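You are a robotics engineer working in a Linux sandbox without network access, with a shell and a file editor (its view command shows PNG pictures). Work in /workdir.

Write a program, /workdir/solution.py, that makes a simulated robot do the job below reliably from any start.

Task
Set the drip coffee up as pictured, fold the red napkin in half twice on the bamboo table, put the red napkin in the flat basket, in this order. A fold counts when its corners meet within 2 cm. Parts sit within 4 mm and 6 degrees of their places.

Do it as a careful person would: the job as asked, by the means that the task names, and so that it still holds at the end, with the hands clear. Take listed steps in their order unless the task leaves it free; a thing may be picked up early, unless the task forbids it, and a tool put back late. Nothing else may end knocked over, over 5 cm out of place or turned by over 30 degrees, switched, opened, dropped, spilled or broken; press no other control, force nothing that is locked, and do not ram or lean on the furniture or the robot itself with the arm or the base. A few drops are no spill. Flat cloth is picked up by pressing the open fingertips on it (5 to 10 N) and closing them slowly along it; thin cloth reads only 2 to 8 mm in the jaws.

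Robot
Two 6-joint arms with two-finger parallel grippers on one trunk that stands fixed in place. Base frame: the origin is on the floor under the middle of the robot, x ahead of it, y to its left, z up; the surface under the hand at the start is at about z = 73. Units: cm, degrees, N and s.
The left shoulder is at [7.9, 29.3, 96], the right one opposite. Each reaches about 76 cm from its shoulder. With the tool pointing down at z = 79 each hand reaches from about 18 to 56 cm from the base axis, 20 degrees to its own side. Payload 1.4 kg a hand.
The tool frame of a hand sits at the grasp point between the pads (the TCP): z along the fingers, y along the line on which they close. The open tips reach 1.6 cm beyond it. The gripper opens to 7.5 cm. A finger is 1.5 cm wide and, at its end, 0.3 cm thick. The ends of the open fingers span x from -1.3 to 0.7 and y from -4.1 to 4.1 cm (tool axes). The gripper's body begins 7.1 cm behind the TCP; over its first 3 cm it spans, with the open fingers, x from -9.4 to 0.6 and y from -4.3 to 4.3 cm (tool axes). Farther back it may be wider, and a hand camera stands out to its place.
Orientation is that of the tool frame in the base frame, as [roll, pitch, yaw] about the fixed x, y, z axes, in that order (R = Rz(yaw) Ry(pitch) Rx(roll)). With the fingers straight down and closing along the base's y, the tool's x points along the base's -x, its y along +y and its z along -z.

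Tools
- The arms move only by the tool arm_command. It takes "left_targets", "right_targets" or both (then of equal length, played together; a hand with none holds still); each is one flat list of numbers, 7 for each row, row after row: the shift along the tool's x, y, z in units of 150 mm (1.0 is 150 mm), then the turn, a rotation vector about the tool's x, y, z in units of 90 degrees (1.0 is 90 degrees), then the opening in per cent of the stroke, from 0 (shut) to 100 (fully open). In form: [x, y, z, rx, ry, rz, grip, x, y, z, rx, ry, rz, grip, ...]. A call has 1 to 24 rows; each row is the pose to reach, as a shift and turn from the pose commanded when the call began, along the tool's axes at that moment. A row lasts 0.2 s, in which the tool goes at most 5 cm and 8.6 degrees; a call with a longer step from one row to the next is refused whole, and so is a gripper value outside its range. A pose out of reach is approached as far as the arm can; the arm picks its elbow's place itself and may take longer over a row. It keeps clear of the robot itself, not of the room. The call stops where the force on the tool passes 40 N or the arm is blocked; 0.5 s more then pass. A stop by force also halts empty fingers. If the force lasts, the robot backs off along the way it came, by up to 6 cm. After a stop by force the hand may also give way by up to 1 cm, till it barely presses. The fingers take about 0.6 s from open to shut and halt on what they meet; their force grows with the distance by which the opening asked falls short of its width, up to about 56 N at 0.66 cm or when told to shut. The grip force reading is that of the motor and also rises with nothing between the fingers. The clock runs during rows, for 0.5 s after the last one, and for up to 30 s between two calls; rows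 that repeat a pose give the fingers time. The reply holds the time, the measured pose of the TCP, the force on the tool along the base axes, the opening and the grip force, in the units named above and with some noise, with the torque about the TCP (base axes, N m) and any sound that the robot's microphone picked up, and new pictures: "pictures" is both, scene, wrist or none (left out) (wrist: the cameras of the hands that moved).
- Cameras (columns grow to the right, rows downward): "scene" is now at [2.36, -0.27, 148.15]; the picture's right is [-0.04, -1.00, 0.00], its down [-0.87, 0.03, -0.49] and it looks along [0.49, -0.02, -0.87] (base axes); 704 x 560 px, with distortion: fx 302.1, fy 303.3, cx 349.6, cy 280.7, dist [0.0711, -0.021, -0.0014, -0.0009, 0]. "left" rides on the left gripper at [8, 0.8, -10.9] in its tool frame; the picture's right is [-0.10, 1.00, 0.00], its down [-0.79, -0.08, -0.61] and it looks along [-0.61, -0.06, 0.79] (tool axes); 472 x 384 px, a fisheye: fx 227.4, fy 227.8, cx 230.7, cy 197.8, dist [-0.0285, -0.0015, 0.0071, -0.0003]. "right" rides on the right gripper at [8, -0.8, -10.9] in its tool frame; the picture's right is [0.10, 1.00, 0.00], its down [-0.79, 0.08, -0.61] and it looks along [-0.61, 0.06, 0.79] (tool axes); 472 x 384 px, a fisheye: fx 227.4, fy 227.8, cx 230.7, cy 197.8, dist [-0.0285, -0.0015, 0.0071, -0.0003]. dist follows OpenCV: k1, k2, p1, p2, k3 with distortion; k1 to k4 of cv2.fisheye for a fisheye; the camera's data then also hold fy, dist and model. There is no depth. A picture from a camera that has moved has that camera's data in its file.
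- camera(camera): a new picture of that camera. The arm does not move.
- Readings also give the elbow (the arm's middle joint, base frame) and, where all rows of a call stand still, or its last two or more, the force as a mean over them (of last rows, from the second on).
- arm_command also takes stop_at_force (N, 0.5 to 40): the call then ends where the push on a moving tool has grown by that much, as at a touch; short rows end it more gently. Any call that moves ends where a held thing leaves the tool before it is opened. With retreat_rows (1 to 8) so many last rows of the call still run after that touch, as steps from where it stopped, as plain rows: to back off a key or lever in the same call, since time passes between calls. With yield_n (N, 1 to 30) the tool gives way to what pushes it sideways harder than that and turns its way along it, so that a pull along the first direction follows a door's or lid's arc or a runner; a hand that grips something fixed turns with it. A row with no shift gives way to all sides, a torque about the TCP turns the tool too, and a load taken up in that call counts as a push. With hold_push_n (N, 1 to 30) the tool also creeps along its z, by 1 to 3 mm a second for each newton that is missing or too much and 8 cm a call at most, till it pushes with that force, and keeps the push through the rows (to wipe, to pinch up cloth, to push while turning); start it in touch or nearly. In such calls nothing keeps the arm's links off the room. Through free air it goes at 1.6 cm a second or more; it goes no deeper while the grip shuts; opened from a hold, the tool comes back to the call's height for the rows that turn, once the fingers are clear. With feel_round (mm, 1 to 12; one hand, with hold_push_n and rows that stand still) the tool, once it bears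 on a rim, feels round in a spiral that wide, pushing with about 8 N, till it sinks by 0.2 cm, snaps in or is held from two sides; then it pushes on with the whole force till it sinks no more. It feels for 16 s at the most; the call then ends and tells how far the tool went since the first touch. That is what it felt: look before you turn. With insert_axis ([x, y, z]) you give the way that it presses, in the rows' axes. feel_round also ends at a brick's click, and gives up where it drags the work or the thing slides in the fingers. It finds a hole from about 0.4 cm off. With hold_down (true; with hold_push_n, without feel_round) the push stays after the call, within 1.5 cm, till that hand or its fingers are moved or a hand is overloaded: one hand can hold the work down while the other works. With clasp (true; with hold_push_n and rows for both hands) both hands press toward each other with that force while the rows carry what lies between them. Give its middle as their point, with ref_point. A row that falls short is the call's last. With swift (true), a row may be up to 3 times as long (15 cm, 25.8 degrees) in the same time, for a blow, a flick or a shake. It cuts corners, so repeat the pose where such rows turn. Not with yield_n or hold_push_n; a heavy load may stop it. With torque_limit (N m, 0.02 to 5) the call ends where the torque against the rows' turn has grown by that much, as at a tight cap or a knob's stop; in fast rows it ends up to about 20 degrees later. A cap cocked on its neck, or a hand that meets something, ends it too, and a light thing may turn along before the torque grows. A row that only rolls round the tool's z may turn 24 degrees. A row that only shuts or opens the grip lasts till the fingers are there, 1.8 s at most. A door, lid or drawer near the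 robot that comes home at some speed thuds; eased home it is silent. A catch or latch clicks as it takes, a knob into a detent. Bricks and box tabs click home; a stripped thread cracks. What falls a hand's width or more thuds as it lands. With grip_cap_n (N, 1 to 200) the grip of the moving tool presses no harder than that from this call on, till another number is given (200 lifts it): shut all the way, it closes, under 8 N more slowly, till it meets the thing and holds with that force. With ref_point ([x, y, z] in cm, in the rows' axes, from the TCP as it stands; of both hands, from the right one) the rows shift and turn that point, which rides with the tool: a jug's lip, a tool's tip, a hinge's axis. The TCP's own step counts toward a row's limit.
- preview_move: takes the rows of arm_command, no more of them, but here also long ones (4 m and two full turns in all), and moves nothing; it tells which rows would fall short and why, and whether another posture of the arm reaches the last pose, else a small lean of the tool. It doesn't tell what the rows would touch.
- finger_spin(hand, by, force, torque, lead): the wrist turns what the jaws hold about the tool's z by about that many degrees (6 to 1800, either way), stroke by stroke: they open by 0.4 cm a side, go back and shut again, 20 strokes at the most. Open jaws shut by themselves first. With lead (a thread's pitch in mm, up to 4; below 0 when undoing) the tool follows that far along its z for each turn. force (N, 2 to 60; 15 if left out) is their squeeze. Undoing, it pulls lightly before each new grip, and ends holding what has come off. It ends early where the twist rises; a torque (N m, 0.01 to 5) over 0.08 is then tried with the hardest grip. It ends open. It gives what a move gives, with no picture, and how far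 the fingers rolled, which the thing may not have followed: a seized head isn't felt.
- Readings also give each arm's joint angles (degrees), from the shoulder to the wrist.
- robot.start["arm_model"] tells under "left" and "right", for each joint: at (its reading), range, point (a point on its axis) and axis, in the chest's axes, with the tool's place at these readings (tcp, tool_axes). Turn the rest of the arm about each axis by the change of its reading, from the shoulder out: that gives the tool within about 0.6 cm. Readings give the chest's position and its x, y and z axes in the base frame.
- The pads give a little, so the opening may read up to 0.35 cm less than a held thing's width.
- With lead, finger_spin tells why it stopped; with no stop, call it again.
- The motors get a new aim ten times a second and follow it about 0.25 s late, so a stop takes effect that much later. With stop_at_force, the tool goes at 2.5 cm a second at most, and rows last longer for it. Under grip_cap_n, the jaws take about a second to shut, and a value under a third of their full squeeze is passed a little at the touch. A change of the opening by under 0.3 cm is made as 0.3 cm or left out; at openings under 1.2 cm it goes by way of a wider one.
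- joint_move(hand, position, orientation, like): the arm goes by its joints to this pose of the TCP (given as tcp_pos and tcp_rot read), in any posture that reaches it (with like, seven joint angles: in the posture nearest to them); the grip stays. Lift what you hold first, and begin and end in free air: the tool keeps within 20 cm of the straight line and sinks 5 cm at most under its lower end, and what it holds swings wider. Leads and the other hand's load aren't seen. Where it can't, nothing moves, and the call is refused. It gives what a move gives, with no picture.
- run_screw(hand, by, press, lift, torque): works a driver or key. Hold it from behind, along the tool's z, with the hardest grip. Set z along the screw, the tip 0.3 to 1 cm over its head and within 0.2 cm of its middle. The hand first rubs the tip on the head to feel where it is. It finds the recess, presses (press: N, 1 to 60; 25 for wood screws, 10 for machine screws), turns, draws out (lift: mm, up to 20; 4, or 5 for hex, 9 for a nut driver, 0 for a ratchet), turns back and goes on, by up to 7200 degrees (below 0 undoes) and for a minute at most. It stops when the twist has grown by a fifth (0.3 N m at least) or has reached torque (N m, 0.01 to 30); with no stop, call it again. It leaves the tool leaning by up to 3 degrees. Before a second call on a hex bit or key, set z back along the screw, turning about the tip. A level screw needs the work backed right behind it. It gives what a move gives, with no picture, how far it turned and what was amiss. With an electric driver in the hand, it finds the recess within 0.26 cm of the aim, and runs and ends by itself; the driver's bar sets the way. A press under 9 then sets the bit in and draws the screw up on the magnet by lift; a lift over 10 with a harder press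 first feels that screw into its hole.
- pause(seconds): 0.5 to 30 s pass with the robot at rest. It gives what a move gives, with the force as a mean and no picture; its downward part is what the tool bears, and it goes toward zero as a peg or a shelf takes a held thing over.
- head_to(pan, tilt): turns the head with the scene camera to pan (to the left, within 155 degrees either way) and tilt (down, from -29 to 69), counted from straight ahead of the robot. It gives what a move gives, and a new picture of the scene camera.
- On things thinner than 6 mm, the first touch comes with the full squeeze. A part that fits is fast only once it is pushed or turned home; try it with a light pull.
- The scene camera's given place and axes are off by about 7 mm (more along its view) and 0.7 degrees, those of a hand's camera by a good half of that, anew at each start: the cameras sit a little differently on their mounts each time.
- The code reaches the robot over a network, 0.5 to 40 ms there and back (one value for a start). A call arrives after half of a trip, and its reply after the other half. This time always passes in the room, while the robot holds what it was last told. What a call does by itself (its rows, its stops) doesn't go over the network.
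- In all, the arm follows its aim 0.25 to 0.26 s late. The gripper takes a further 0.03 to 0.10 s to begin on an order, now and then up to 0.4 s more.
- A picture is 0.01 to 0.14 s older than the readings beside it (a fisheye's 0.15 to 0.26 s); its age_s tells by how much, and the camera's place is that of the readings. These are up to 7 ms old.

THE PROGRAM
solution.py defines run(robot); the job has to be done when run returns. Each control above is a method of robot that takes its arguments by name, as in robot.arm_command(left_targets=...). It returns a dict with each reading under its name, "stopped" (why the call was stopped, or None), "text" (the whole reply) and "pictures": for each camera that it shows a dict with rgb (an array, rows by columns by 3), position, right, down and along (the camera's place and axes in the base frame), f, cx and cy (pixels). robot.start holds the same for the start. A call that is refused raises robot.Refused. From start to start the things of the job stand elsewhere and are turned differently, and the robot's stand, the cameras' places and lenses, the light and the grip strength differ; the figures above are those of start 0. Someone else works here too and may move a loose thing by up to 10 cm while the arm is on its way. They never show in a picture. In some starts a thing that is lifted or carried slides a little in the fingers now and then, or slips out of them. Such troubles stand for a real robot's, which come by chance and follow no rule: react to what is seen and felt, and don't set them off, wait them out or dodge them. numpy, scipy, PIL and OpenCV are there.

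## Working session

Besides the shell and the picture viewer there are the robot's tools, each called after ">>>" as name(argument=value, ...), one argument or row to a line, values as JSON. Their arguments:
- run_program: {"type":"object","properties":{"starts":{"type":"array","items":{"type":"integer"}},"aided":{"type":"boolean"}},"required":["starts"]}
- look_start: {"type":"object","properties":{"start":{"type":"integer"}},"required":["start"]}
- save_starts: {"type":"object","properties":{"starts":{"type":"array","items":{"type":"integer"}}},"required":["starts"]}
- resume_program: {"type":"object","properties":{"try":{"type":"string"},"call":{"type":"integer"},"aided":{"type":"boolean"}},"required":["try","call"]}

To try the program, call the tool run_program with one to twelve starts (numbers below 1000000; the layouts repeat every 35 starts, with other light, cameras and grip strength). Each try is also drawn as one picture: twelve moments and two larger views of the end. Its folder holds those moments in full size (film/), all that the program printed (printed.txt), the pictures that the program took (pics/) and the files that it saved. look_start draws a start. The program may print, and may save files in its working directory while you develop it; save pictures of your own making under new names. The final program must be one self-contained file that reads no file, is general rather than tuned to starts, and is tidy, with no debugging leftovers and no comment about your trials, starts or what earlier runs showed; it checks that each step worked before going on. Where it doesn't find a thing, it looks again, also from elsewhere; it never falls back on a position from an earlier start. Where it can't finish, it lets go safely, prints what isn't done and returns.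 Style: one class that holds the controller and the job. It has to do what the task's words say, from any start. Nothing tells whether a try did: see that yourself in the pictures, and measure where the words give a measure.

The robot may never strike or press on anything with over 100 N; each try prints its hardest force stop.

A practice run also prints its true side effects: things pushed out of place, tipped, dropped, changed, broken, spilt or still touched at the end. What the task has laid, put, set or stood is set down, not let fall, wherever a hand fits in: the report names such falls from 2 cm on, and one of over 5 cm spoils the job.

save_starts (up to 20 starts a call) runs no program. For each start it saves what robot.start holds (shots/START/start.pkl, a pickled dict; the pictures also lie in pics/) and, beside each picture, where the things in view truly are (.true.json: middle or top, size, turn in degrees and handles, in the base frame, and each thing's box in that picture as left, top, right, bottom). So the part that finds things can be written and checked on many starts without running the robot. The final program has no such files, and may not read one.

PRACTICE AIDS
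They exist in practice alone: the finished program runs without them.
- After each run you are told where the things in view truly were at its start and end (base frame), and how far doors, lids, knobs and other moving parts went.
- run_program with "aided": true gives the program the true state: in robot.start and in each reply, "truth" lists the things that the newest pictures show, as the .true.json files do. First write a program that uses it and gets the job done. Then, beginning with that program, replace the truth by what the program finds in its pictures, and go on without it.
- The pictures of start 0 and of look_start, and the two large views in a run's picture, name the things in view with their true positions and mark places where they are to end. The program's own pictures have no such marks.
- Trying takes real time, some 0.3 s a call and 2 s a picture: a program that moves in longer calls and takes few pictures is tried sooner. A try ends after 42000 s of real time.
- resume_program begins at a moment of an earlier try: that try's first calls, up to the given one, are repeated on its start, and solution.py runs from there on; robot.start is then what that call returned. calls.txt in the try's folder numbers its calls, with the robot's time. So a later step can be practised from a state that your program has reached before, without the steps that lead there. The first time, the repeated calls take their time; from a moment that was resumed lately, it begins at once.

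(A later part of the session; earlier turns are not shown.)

```bash
cd /workdir; ls; ls src tmp runs; wc -l src/*.py
```

```text
build.sh
pics
runs
shots
solution.py
src
start0
tmp
runs:
003_start0
004_start0
004_start18
005_start19
006_start19
007_start19
008_start39
008_start40
008_start42
008_start58
008_start62
008_start63
009_start1
009_start12
009_start21
009_start6
009_start7
009_start9
010_start14
010_start6
011_start1
011_start14
011_start21
011_start6
012_start6
013_start14
014_start1
014_start41
014_start44
014_start47
014_start49
014_start56
015_start41
015_start47
015_start49
015_start56

src:
10_geom.py
20_shapes.py
30_vision.py
35_search.py
40_plan.py
50_class.py
60_coffee.py

tmp:
V.pkl
V2.pkl
a.png
b.png
base.py
base2.py
cam.py
col.py
core.py
dbg.py
e1.py
ed.py
err0.py
err1.py
fing0.py
fing1.py
fit0.py
fric.py
geo1.py
kin.py
kin0.py
layouts.pkl
lg.py
m0.png
m1.png
m2.png
mont.py
o.txt
plan1.py
probe.py
prof.py
prof2.py
pv.py
rp.py
scenes.py
sf2.py
sf3.py
sh2.py
shapefit.py
show.py
t1.py
t2.py
  140 src/10_geom.py
   70 src/20_shapes.py
  219 src/30_vision.py
   53 src/35_search.py
  149 src/40_plan.py
  331 src/50_class.py
  151 src/60_coffee.py
 1113 total
```

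```bash
cd /workdir; cat src/00*.py src/10_geom.py 2>/dev/null; cat src/20_shapes.py
```

```text
"""Sets up the drip coffee, folds the red napkin twice and lays it in the flat basket.

The arms' readings are off by degrees, so one Kalman filter holds the errors of the arms and the
cameras together with the poses of the things. Each picture updates it by fitting the things' edges.
Units are cm and degrees; a pose is a 4 x 4 matrix.
"""
import itertools

import cv2
import numpy as np
from numpy.linalg import norm

TABLE = 73.0
SIDE = {'left': -1, 'right': 1}
JOINT_LOW = np.array([-148, -88, 14, -88, 2, -118])
JOINT_HIGH = np.array([173, 118, 175, 88, 178, 118])
STROKE = 7.5
TIP = 1.6


# ---------------------------------------------------------------- poses and the arm's kinematics

def turn(axis, angle):
    c, s = np.cos(np.radians(angle)), np.sin(np.radians(angle))
    i, j = (axis + 1) % 3, (axis + 2) % 3
    pose = np.eye(4)
    pose[i, i], pose[i, j], pose[j, i], pose[j, j] = c, -s, s, c
    return pose


def shift(x=0.0, y=0.0, z=0.0):
    pose = np.eye(4)
    pose[:3, 3] = x, y, z
    return pose


def invert(pose):
    back = np.eye(4)
    back[:3, :3] = pose[:3, :3].T
    back[:3, 3] = -pose[:3, 3] @ pose[:3, :3]
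    return back


def carry(pose, points):
    return np.asarray(points) @ pose[:3, :3].T + pose[:3, 3]


def twist(vector):
    """The pose for a shift and a rotation vector."""
    pose = shift(*vector[:3])
    pose[:3, :3] = cv2.Rodrigues(np.radians(np.asarray(vector[3:], float)))[0]
    return pose


def untwist(pose):
    axis = np.array([pose[2, 1] - pose[1, 2], pose[0, 2] - pose[2, 0], pose[1, 0] - pose[0, 1]]) / 2
    sine = max(norm(axis), 1e-12)
    angle = np.degrees(np.arctan2(sine, (np.trace(pose) - 2) / 2))
    return np.concatenate([pose[:3, 3], axis * angle / sine])


def blend(start, end, share):
    return start @ twist(untwist(invert(start) @ end) * share)


def heading(vector):
    return np.degrees(np.arctan2(vector[1], vector[0]))


def tool_pose(point, yaw, lean=0.0):
    """Fingers down, then leaning so that they point toward the heading yaw."""
    return shift(*point) @ turn(2, yaw) @ turn(1, 180 - lean)


FLANGE_TO_TOOL = shift(16.63, 0, -4.4) @ turn(1, 90)


def links(hand, q):
    """The poses of the arm's six joints and of the tool."""
    s = SIDE[hand]
    steps = [shift(6, -30 * s, 96) @ turn(2, s * q[0]), shift(2) @ turn(1, q[1]),
             shift(z=26.4) @ turn(1, q[2] - 90), shift(24.5, 0, 6) @ turn(1, q[3]),
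             shift(7.4) @ turn(2, s * (90 - q[4])), turn(0, s * q[5]), FLANGE_TO_TOOL]
    return list(itertools.accumulate(steps, np.matmul))


def joints(hand, pose):
    """The joint angles for a tool pose; out of reach, the elbow is straight."""
    s = SIDE[hand]
    wrist = shift(-6, 30 * s, -96) @ pose @ invert(FLANGE_TO_TOOL)
    swing = heading(wrist[:2, 3])
    wrist = turn(2, -swing) @ wrist
    yaw, pitch = np.degrees(np.arcsin(np.clip(wrist[1, 0], -1, 1))), heading([wrist[0, 0], -wrist[2, 0]])
    roll = heading((turn(2, -yaw) @ turn(1, -pitch) @ wrist)[1:3, 1])
    out, _, up = wrist[:3, 3] - [2, 0, 0] - 7.4 * turn(1, pitch)[:3, 0]
    upper, fore = 26.4, np.hypot(24.5, 6)
    bend = np.arccos(np.clip((out ** 2 + up ** 2 - upper ** 2 - fore ** 2) / (2 * upper * fore), -1, 1))
    shoulder = heading([up, out]) - heading([upper + fore * np.cos(bend), fore * np.sin(bend)])
    elbow = np.degrees(bend) + heading([24.5, 6])
    return np.array([s * swing, shoulder, elbow, pitch - shoulder - elbow + 90, 90 - s * yaw, s * roll])


def body_room(hand, q):
    """How far the wrist and the hand keep from the robot's own cross beam and shoulder post."""
    chain = links(hand, q)
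    points = np.vstack([chain[3][:3, 3], chain[4][:3, 3], carry(chain[6], [[-4.4, 0, -9], [-2, 0, -3], [7, 0, -11]])])
    beam = norm(np.maximum(abs(points - [0, 0, 83.2]) - [15, 42.5, 0.45], 0), axis=1)
    post = np.hypot(norm(points[:, :2] - [6, -30 * SIDE[hand]], axis=1) - 4, np.maximum(abs(points[:, 2] - 92) - 7, 0))
    return (np.minimum(beam, post) - [6.5, 8.5, 8.8, 7, 4.4]).min()


def leeway(hand, pose):
    """Degrees to the nearest joint limit; the last of the elbow's stretch and the robot's body count as limits."""
    q = joints(hand, pose)
    return min((q - JOINT_LOW).min(), (JOINT_HIGH - q).min(), (q[2] - 26) / 2, 2 * body_room(hand, q) - 2)


def joint_loads(hand, q):
    """The torques (N m) of the arm's own weight."""
    chain = links(hand, q)
    spots = [link[:3, 3] for link in chain]
    masses = [(1, 1.5, (spots[1] + spots[2]) / 2), (2, 1.0, (spots[2] + spots[3]) / 2),
              (3, 0.5, (spots[3] + spots[4]) / 2), (5, 0.9, carry(chain[6], [-3, 0, -9]))]
    s = SIDE[hand]
    loads = []
    for i, (axis, sign) in enumerate([(2, s), (1, 1), (1, 1), (1, 1), (2, -s), (0, s)]):
        lever = sum(kg * (middle - spots[i]) for link, kg, middle in masses if link >= i)
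        loads.append(sign * chain[i][:3, axis] @ np.cross(lever, [0, 0, -0.0981]))
    return np.array(loads)


def derive(function, x, used, step=0.01):
    """A function's value and its Jacobian, which is worked out in the used columns only."""
    value = function(x)
    slope = np.zeros((len(value), len(x)))
    for i in used:
        moved = x.copy()
        moved[i] += step
        slope[:, i] = (function(moved) - value) / step
    return value, slope


# ---------------------------------------------------------------- what the things look like

# How an edge shows: its kind, the weights of brightness, blueness and redness, and its half width.
STEP, RIDGE, CONTRAST, LEANING = range(4)
DARK = (STEP, 1.0, 0, 0, 0.06)
STEEL = (LEANING, 0.5, -1.6, 0.6, 0.08)
GLASS = (STEP, 0, -2.5, 2.5, 0.1)
GLASS_RIM = (RIDGE, 0.3, 1.5, -1.5, 0.25)
GREEN = (LEANING, 0.5, -0.5, 3.0, 0.14)
GREEN_RIM = (RIDGE, 0.3, 0, -2.5, 0.28)
WHITE_RIM = (RIDGE, 0.8, 0.4, 0, 0.25)
GROOVE = (RIDGE, -2.5, 0, 0, 0.3)
WICKER = (STEP, 1.3, 0, 0, 0.15)
ANY = (CONTRAST, 0.8, 1.0, 1.0, 0.08)

# The rings on the server, as x, y and inner radius in its own frame.
SEATS = {'tumbler': (-3.69, 0.0, 2.55), 'pot': (4.81, 3.6, 2.0), 'tea': (4.81, -3.6, 1.63)}
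BOARD, RING_TOP, RING_WALL = 1.2, 1.9, 0.44

# Level edges: look, the half that shows (1 near, -1 far, 0 both), radius, height, and, where they
# aren't zero, the middle and half the straight lengths. Each thing's origin is under its middle.
RINGS = {
    'server': [(DARK, 1, 2.03, 0.0, 0, 0, 6.43, 4.69), (DARK, -1, 2.05, 1.03, 0, 0, 6.4, 4.73)]
    + [(GROOVE, 1, r + RING_WALL, 1.44, x, y) for x, y, r in SEATS.values()]
    + [(GROOVE, -1, r, 1.54, x, y) for x, y, r in SEATS.values()],
    'basket': [(WICKER, 1, 1.7, 0.16, 0, 0, 8.23, 8.23), (WICKER, -1, 1.45, 2.15, 0, 0, 8.3, 8.3)],
    'phin': [(DARK, 0, 2.44, 6.05), (STEEL, 0, 3.68, 0.81)],
    'tea': [(WHITE_RIM, 0, 2.24, 4.13), (ANY, 1, 1.57, 0.07)],
    'pot': [(GREEN_RIM, 0, 1.94, 4.48), (GREEN, 1, 1.72, -0.05)],
    'lid': [(STEEL, 0, 2.9, 0.73), (DARK, -1, 0.74, 2.91), (DARK, 1, 0.74, 1.65)],
    'press': [(STEEL, 0, 2.29, 0.27)],
    'tumbler': [(GLASS_RIM, 0, 2.64, 7.7), (GLASS, 0, 2.17, 0.73), (GLASS, 1, 2.46, 0.07)],
}
# Side walls: look, then radius and height at the bottom and at the top.
WALLS = {
    'phin': [(ANY, 2.72, 1.4, 2.72, 5.2)],
    'tea': [(ANY, 2.08, 2.2, 2.32, 3.7)],
    'pot': [(GREEN, 1.83, 1.0, 2.0, 4.0)],
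    'lid': [(DARK, 0.74, 1.7, 0.74, 2.9)],
    'press': [(ANY, 0.61, 2.8, 0.61, 3.9)],
    'tumbler': [(GLASS, 2.52, 1.0, 2.78, 7.3)],
}
# Rings of known colour: radius, height, brightness, and blueness and redness beyond the table's.
COLOURS = {
    'server': [(2.0, 1.0, 0.4, -0.05, 0.15), (5.5, 1.0, 0.4, -0.03, 0.13)],
    'basket': [(3.0, 0.4, 0.72, -0.05, 0.02), (6.0, 0.4, 0.72, -0.05, 0.02)],
    'phin': [(0.7, 6.0, 0.19, 0.29, -0.06), (1.6, 6.0, 0.19, 0.29, -0.06)],
    'tea': [(0.9, 3.3, 0.73, -0.3, -0.03), (1.4, 3.3, 0.73, -0.22, -0.03)],
    'pot': [(0.8, 3.8, 1.13, 0.23, -0.12), (1.94, 4.4, 0.92, 0.19, -0.14)],
    'lid': [(0.1, 2.5, 0.25, 0.34, -0.13), (2.1, 0.9, 0.7, 0.32, -0.12)],
    'press': [(0.1, 2.0, 0.68, 0.3, -0.11), (1.5, 0.3, 0.7, 0.33, -0.13)],
    'tumbler': [(1.2, 0.8, 0.87, 0.11, -0.07), (1.5, 3.5, 0.9, 0.11, -0.08)],
}
# The room that each part takes, as cylinders: radius, bottom and top.
BODIES = {
    'tumbler': [(2.8, 0, 7.8)],
    'phin': [(2.7, 0, 6.1), (3.7, 0.5, 0.8)],
    'press': [(2.25, 0, 0.2), (0.25, 0, 2.7), (0.6, 2.7, 4.0)],
    'lid': [(2.9, 0, 0.7), (1.8, 0, 1.2), (0.7, 0, 3.1)],
    'pot': [(2.08, 0, 4.6)],
    'tea': [(1.55, 0, 1.5), (2.05, 1.5, 3.0), (2.33, 3.0, 4.2)],
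}
HEIGHTS = {name: max(top for _, _, top in body) for name, body in BODIES.items()}
# A finger's outer edge on the camera's side and its inner edge on the far side, from the pad outward.
FINGER_BACK = np.array([[0.49, 0.33, 1.27], [0.5, 0.5, 0.37], [0.51, 0.64, -0.63], [0.52, 0.91, -1.63],
                        [0.54, 1.34, -2.63], [0.55, 1.74, -3.63], [0.56, 2.15, -4.63]])
FINGER_FACE = np.array([[-0.46, -0.02, 1.37], [-1.59, 0.02, 0.47], [-2.68, 0.08, -0.73], [-3.66, 0.14, -1.93],
                        [-4.7, 0.2, -3.13]])
```

```bash
cd /workdir; cat src/50_class.py
```

```text
# ---------------------------------------------------------------- the controller and the job

# The filter's blocks of six numbers, each with its mean and standard deviation at the start. A joint's
# error is an offset, a sag under its load, a lag behind its last motion, and a play that any move renews.
ARM_ERRORS = {'offset': ([0] * 6, [1.5, 1.5, 1.5, 2, 2, 3]),
              'sag': ([0, 0.03, 0.1, 0.8, 0.8, 0], [0, 0.12, 0.25, 0.7, 0.7, 0.2]),
              'lag': ([0.12, 0.03, 0.03, 0, 0.05, 0.05], [0.06, 0.05, 0.06, 0.06, 0.07, 0.05]),
              'play': ([0] * 6, [0.07, 0.08, 0.1, 0.2, 0.25, 0.15]),
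              'mount': ([0] * 6, [0.25, 0.25, 0.45, 0.4, 0.4, 0.4])}
BLOCKS = {'scene': ([0] * 6, [0.7, 0.7, 1.0, 0.7, 0.7, 0.7]), 'glance': ([0] * 6, [0.08] * 6),
          **{(hand, kind): prior for hand in SIDE for kind, prior in ARM_ERRORS.items()},
          **{name: ([0] * 6, [0] * 6) for name in RINGS}}
SLOT = {key: slice(6 * i, 6 * i + 6) for i, key in enumerate(BLOCKS)}
# The share of a thing's edges that a picture has to show for it to count as seen.
SEEN = {'server': 0.6, 'phin': 0.5, 'lid': 0.55, 'tea': 0.5, 'press': 0.5, 'pot': 0.45, 'tumbler': 0.4, 'basket': 0.45}
# The score that a search's find has to reach.
FOUND = {'server': 0.5, 'phin': 0.35, 'lid': 0.45, 'tea': 0.18, 'press': 0.38, 'pot': 0.25, 'tumbler': 0.24, 'basket': 0.38}


class Job:
    """A step that can't be done raises RuntimeError; the job then lets go, looks again and tries anew."""

    def __init__(self, robot):
        self.robot, self.reading = robot, robot.start
        self.x = np.concatenate([mean for mean, _ in BLOCKS.values()]).astype(float)
        self.spread = np.diag(np.concatenate([sigma for _, sigma in BLOCKS.values()]) ** 2)
        self.anchor, self.holder, self.fixtures, self.missed = {}, {}, {'table': shift(z=TABLE)}, set()
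        self.aim = {hand: self.read(hand) for hand in SIDE}
        self.gap = {hand: self.reading[hand + '_finger_gap'] for hand in SIDE}
        self.q = {hand: joints(hand, self.read(hand)) for hand in SIDE}
        self.loads = {hand: joint_loads(hand, self.q[hand]) for hand in SIDE}
        self.sense = {hand: np.zeros(6) for hand in SIDE}
        self.mount = {hand: invert(self.read(hand)) @ camera_pose(robot.start['pictures'][hand]) for hand in SIDE}
        self.pictures, self.seen, self.placed, self.adrift = {}, set(), [], set()

    # ------------------------------------------------------------ the belief

    def read(self, hand):
        roll, pitch, yaw = self.reading[hand + '_tcp_rot']
        return shift(*self.reading[hand + '_tcp_pos']) @ turn(2, yaw) @ turn(1, pitch) @ turn(0, roll)

    def joint_errors(self, hand, x, loads):
        offset, sag, lag, play = (x[SLOT[hand, kind]] for kind in ('offset', 'sag', 'lag', 'play'))
        return offset + sag * loads - lag * self.sense[hand] + play

    def tool(self, hand, x=None):
        """Where the hand truly is."""
        x = self.x if x is None else x
        return links(hand, self.q[hand] + self.joint_errors(hand, x, self.loads[hand]))[-1]

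    def reading_for(self, hand, pose):
        """What the hand reads when it truly is at pose."""
        q = joints(hand, pose)
        return links(hand, q - self.joint_errors(hand, self.x, joint_loads(hand, q)))[-1]

    def eye(self, camera, x=None):
        x = self.x if x is None else x
        if camera == 'scene':
            return self.pictures['scene']['pose'] @ twist(x[SLOT['scene']] + x[SLOT['glance']])
        return self.tool(camera, x) @ self.mount[camera] @ twist(x[SLOT[camera, 'mount']])

    def pose(self, name, x=None):
        x = self.x if x is None else x
        local = self.anchor[name] @ twist(x[SLOT[name]])
        return self.tool(self.holder[name], x) @ local if self.holder.get(name) else local

    def poses(self):
        return {**self.fixtures, **{name: self.pose(name) for name in self.anchor}}

    def columns(self, *owners):
        """The filter's entries that belong to these things, hands or cameras."""
        owners += ('glance',) * ('scene' in owners) + tuple(self.holder.get(owner) for owner in owners)
        return [i for key, slot in SLOT.items() if (key if isinstance(key, str) else key[0]) in owners
                for i in range(slot.start, slot.stop)]

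    def learn(self, miss, *owners):
        """Updates the filter with the knowledge that miss(x) is a standard normal error."""
        prior = self.x
        for _ in range(3):
            value, slope = derive(miss, self.x, self.columns(*owners))
            gain = np.linalg.solve(slope @ self.spread @ slope.T + np.eye(len(value)), slope @ self.spread).T
            before, self.x = self.x, prior - gain @ (value - slope @ (self.x - prior))
            if abs(self.x - before).max() < 0.3:
                break
        rest = np.eye(len(prior)) - gain @ slope
        self.spread = rest @ self.spread @ rest.T + gain @ gain.T

    def forget(self, key, kept, sigma):
        """Keeps only a share of what is known of a block, and adds new doubt."""
        slot, kept = SLOT[key], np.broadcast_to(kept, 6)
        self.x[slot] *= kept
        self.spread[slot] *= kept[:, None]
        self.spread[:, slot] *= kept
        self.spread[slot, slot] += np.diag(np.square(sigma))

    def put(self, name, pose, sigma):
        self.anchor[name], self.holder[name] = pose, None
        self.forget(name, 0, sigma)

    def loosen(self, name, slide, angle):
        """Allows for a thing's having moved: over its support, or between the pads."""
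        if self.holder[name]:
            lever = invert(self.anchor[name]) @ shift(*PAD)
            slope = derive(lambda v: untwist(lever @ twist(v) @ invert(lever)), np.zeros(6), range(6))[1]
            slope *= [slide, 0.005, slide, angle / 10, angle, angle / 10]
            self.spread[SLOT[name], SLOT[name]] += slope @ slope.T
        elif self.pose(name)[2, 3] > TABLE + 0.6:
            self.forget(name, 1, [slide / 2, slide / 2, slide / 2, angle, angle, 0])
        else:
            self.forget(name, 1, [slide, slide, 0, 0, 0, angle])

    def hand_over(self, name, holder):
        """Lets a thing ride with a hand from now on, or with none."""
        def local(x):
            return (invert(self.tool(holder, x)) if holder else np.eye(4)) @ self.pose(name, x)

        anchor, change = local(self.x), np.eye(len(self.x))
        change[SLOT[name]] = derive(lambda x: untwist(invert(anchor) @ local(x)), self.x, self.columns(name, holder))[1]
        self.spread = change @ self.spread @ change.T
        self.x[SLOT[name]] = 0
        self.anchor[name], self.holder[name] = anchor, holder

    def note(self, reply):
        self.reading = reply
        for hand in SIDE:
            q = joints(hand, self.read(hand))
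            moved, self.q[hand] = q - self.q[hand], q
            if abs(moved).max() > 0.12:
                self.loads[hand] = joint_loads(hand, q)
                self.sense[hand] = np.clip(self.sense[hand] + moved / 0.2, -1, 1)
                kept = np.exp(-abs(moved) / 1.0 - 0.1)
                self.forget((hand, 'play'), kept, np.sqrt(1 - kept ** 2) * ARM_ERRORS['play'][1])
                self.forget((hand, 'offset'), 1, np.full(6, 0.015 * np.sqrt(abs(moved).max())))
                for name in (name for name, holder in self.holder.items() if holder == hand):
                    self.loosen(name, 0.02 + 0.003 * abs(moved).max(), 0.2 + 0.03 * abs(moved).max())

    # ------------------------------------------------------------ looking

    def develop(self, camera, picture):
        picture = self.pictures[camera] = dict(picture, planes=colour_planes(picture['rgb']))
        if camera == 'scene':
            picture.update(pose=camera_pose(picture), clear=np.ones(picture['planes'].shape[:2], np.float32))
            self.forget('glance', 0, BLOCKS['glance'][1])
        else:
            tool = invert(self.eye(camera)) @ self.tool(camera)
            picture['clear'] = hand_mask(picture, tool, self.reading[camera + '_finger_gap'])
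        picture['tint'] = table_tint(picture)
        return picture

    def register(self, picture, relative, edges_at, enough, *owners):
        """Fits edges whose pose in the camera's frame is relative(x), and learns from them if enough are found."""
        guess = relative(self.x)
        slope = derive(lambda x: untwist(invert(guess) @ relative(x)), self.x, self.columns(*owners))[1]
        pose, share, evidence = fit_edges(picture, guess, slope @ self.spread @ slope.T, edges_at)
        if share >= enough:
            self.learn(lambda x: evidence[0] @ untwist(invert(pose) @ relative(x)) - evidence[1], *owners)
        return share >= enough

    def see_fingers(self, hand, picture):
        """Learns from the fingers' outline how the camera sits on the hand."""
        picture = dict(picture, planes=colour_planes(picture['rgb']), clear=np.ones(picture['rgb'].shape[:2], 'f4'))
        edges = finger_edges(self.reading[hand + '_finger_gap'])
        return self.register(picture, lambda x: invert(self.mount[hand] @ twist(x[SLOT[hand, 'mount']])),
                             lambda _: edges, 0.6, hand)

    def see(self, camera, name):
        """Looks for a thing in a camera's last picture: True if seen, False if it isn't there, None if unsure."""
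        picture, eye, poses = self.pictures[camera], self.eye(camera), self.poses()

        def edges_at(pose):
            edges = unhidden_edges(name, {**poses, name: eye @ pose}, eye[:3, 3])
            if len(edges) == 0:
                return edges
            return edges[sample(picture['clear'], project(picture, carry(pose, edges[:, :3]))) > 0.9]

        def relative(x):
            return invert(self.eye(camera, x)) @ self.pose(name, x)

        guess = relative(self.x)
        shown, whole = len(edges_at(guess)), len(thing_edges(name, invert(guess)[:3, 3]))
        if shown < max(10, 0.3 * whole):
            return None
        if self.register(picture, relative, edges_at, SEEN[name], camera, name):
            return True
        if name in self.placed or shown < 0.6 * whole and not self.holder[name]:
            return None
        spread = self.spread.copy()
        self.loosen(name, 0.8, 6)
        if self.register(picture, relative, edges_at, SEEN[name] + 0.1, camera, name):
            return True
        self.spread = spread
        return False

    def observe(self, camera, picture):
        """Updates the belief from a picture, and returns the things that it showed."""
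        self.develop(camera, picture)
        results = {name: self.see(camera, name) for name in SEEN if name in self.anchor}
        self.seen = {name for name, result in results.items() if result}
        self.missed = self.missed - self.seen | {name for name, result in results.items() if result is False}
        return self.seen

    def survey(self):
        """Parks the hands and finds with the scene camera what is not where it was thought to be."""
        for pan, tilt, aside in ((-6, 58, 0), (-14, 62, 5), (4, 54, 8)):
            for hand in SIDE:
                self.park(hand, aside)
            self.note(self.robot.head_to(pan=pan, tilt=tilt))
            seen = self.observe('scene', self.reading['pictures']['scene'])
            lost = [name for name in SEEN if name not in seen and name not in self.placed and not self.holder.get(name)]
            for name in list(lost):
                others = {other: self.pose(other) for other in self.anchor if other not in lost}
                for score, pose in find_on_table(self.pictures['scene'], self.eye('scene'), name):
                    middle = np.append(carry(pose, [0, 0, 0.6]), 1.0)
                    if score > FOUND[name] and all(distance(middle, *other) > 0 for other in others.items()):
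                        self.put(name, pose, [1, 1, 0.02, 0.1, 0.1, 3])
                        self.see('scene', name)
                        self.missed.discard(name)
                        lost.remove(name)
                        break
            if not lost:
                return
        raise RuntimeError('not found: ' + ', '.join(lost))

    # ------------------------------------------------------------ moving

    def play(self, rows, look=False, **options):
        """Sends rows of (commanded pose, opening in cm) for one or both hands; tells whether all of them ran."""
        count = len(next(iter(rows.values())))
        for first in range(0, count, 24):
            targets = {}
            for hand, line in rows.items():
                back = invert(self.aim[hand])
                targets[hand + '_targets'] = [
                    float(value) for pose, gap in line[first:first + 24]
                    for value in (*untwist(back @ pose) / np.repeat([15, 90], 3), np.clip(100 * gap / STROKE, 0, 100))]
            last = first + 24 >= count
            self.note(self.robot.arm_command(pictures='wrist' if look and last else 'none', **targets, **options))
            cut = self.reading['stopped'] or 'out of reach' in self.reading['text']
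            for hand, line in rows.items():
                self.aim[hand], self.gap[hand] = line[first:first + 24][-1]
                if cut or 'hold_push_n' in options:
                    self.aim[hand] = self.read(hand)
                    self.adrift.add(hand)
            for name, holder in self.holder.items():
                if holder and self.gap[holder] == 0 and not self.holds(holder, name):
                    self.hand_over(name, None)
                    self.put(name, shift(*self.pose(name)[:2, 3], TABLE), [2, 2, 0.02, 0.1, 0.1, 3])
                    self.missed.add(name)
                    raise RuntimeError(f'the {name} slipped out of the fingers')
            if cut:
                return False
        for hand in rows if look else []:
            self.observe(hand, self.reading['pictures'][hand])
        return True

    def settle(self, hand):
        """Makes the commanded pose known again after a call that left it unknown. For free air only."""
        if hand in self.adrift:
            self.aim[hand] = self.read(hand)
            self.note(self.robot.joint_move(hand=hand, position=self.reading[hand + '_tcp_pos'],
                                            orientation=self.reading[hand + '_tcp_rot'],
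                                            like=self.reading[hand + '_joint angles']))
            self.adrift.discard(hand)

    def glide(self, ways, gap=None, speed=3.0, look=False, rest=0, **options):
        """Moves hands together through commanded poses, easing into and out of each."""
        rows = {hand: [] for hand in ways}
        for leg in range(len(next(iter(ways.values())))):
            ends = {hand: ([self.aim[hand]] + way)[leg:leg + 2] for hand, way in ways.items()}
            if all(abs(a - b).max() < 1e-3 for a, b in ends.values()):
                continue
            cruise = max(steps_between(a, b, speed, 2.7 * speed) for a, b in ends.values())
            pace = np.minimum(1, (np.minimum(np.arange(cruise + 2), np.arange(cruise + 2)[::-1]) + 1) / 3)
            pace = pace if cruise > 1 else np.ones(1)
            for hand, (a, b) in ends.items():
                rows[hand] += [blend(a, b, share) for share in np.cumsum(pace) / pace.sum()]
        for hand, line in rows.items():
            line += [ways[hand][-1]] * max(rest, 2 * look, len(line) == 0)
        return self.play({hand: [(pose, self.gap[hand] if gap is None else gap) for pose in line]
                          for hand, line in rows.items()}, look, **options)

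    def go(self, hand, *poses, **options):
        """Moves a hand through true poses."""
        return self.glide({hand: [self.reading_for(hand, pose) for pose in poses]}, **options)

    def nudge(self, hand, pose, wiggle=0.0, **options):
        """Corrects a hand by what it lacks of a true pose nearby, so that friction is made up for.

        The command never lies more than a light push under the hand. A wiggle circles round it on the way.
        """
        wanted = self.reading_for(hand, pose)
        lead = untwist(invert(wanted) @ self.aim[hand] @ invert(self.tool(hand)) @ pose)
        lead *= np.repeat([min(1, 1.0 / (norm(lead[:3]) + 1e-9)), min(1, 1.0 / (norm(lead[3:]) + 1e-9))], 3)
        aim = wanted @ twist(lead)
        aim[2, 3] = max(aim[2, 3], self.read(hand)[2, 3] - 1.1)
        if wiggle:
            phases = np.linspace(0, np.pi, 22)
            way = [shift(*wiggle * np.sin(a) ** 0.5 * turn(2, np.degrees(6 * a))[:2, 0]) @ aim for a in phases[:-1]]
            return self.play({hand: [(pose, self.gap[hand]) for pose in way + [aim] * 3]}, **options)
        return self.glide({hand: [aim]}, **{'speed': 0.7, **options})

    def load(self, hand):
        for name, holder in self.holder.items():
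            if holder == hand:
                return name, invert(self.tool(hand)) @ self.pose(name)
        return None

    def travel(self, hand, goal, spared=(), **options):
        """Takes a hand to a true pose, over whatever stands between."""
        gap = max(self.reading[hand + '_finger_gap'], options.get('gap') or 0)
        way, _ = plan_route(hand, self.tool(hand), goal, gap, self.poses(), spared, self.load(hand))
        if hand in self.adrift or options.get('gap', STROKE) < gap - 0.1:
            self.go(hand, way.pop(0))
            self.settle(hand)
        if not self.go(hand, *way, **options):
            raise RuntimeError('the arm did not get to where it was sent')

    def park(self, hand, aside=0):
        """Takes a hand out of the scene camera's way; what it holds stays upright."""
        goal = tool_pose([22 - aside / 2, -(41 + aside) * SIDE[hand], 100], -20 * SIDE[hand])
        if self.load(hand):
            lean = np.degrees(np.arccos(-self.tool(hand)[2, 2]))
            goal = tool_pose([28, -(50 + aside) * SIDE[hand], 93], -40 * SIDE[hand], lean)
        if norm((self.tool(hand) - goal)[:3, 3]) > 3.5:
            self.travel(hand, goal)

    def fingers(self, hand, gap, rows=3, **options):
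        line = [(self.aim[hand], value) for value in np.linspace(self.reading[hand + '_finger_gap'], gap, rows + 1)[1:]]
        return self.play({hand: line + line[-1:] * 2}, **options)
```

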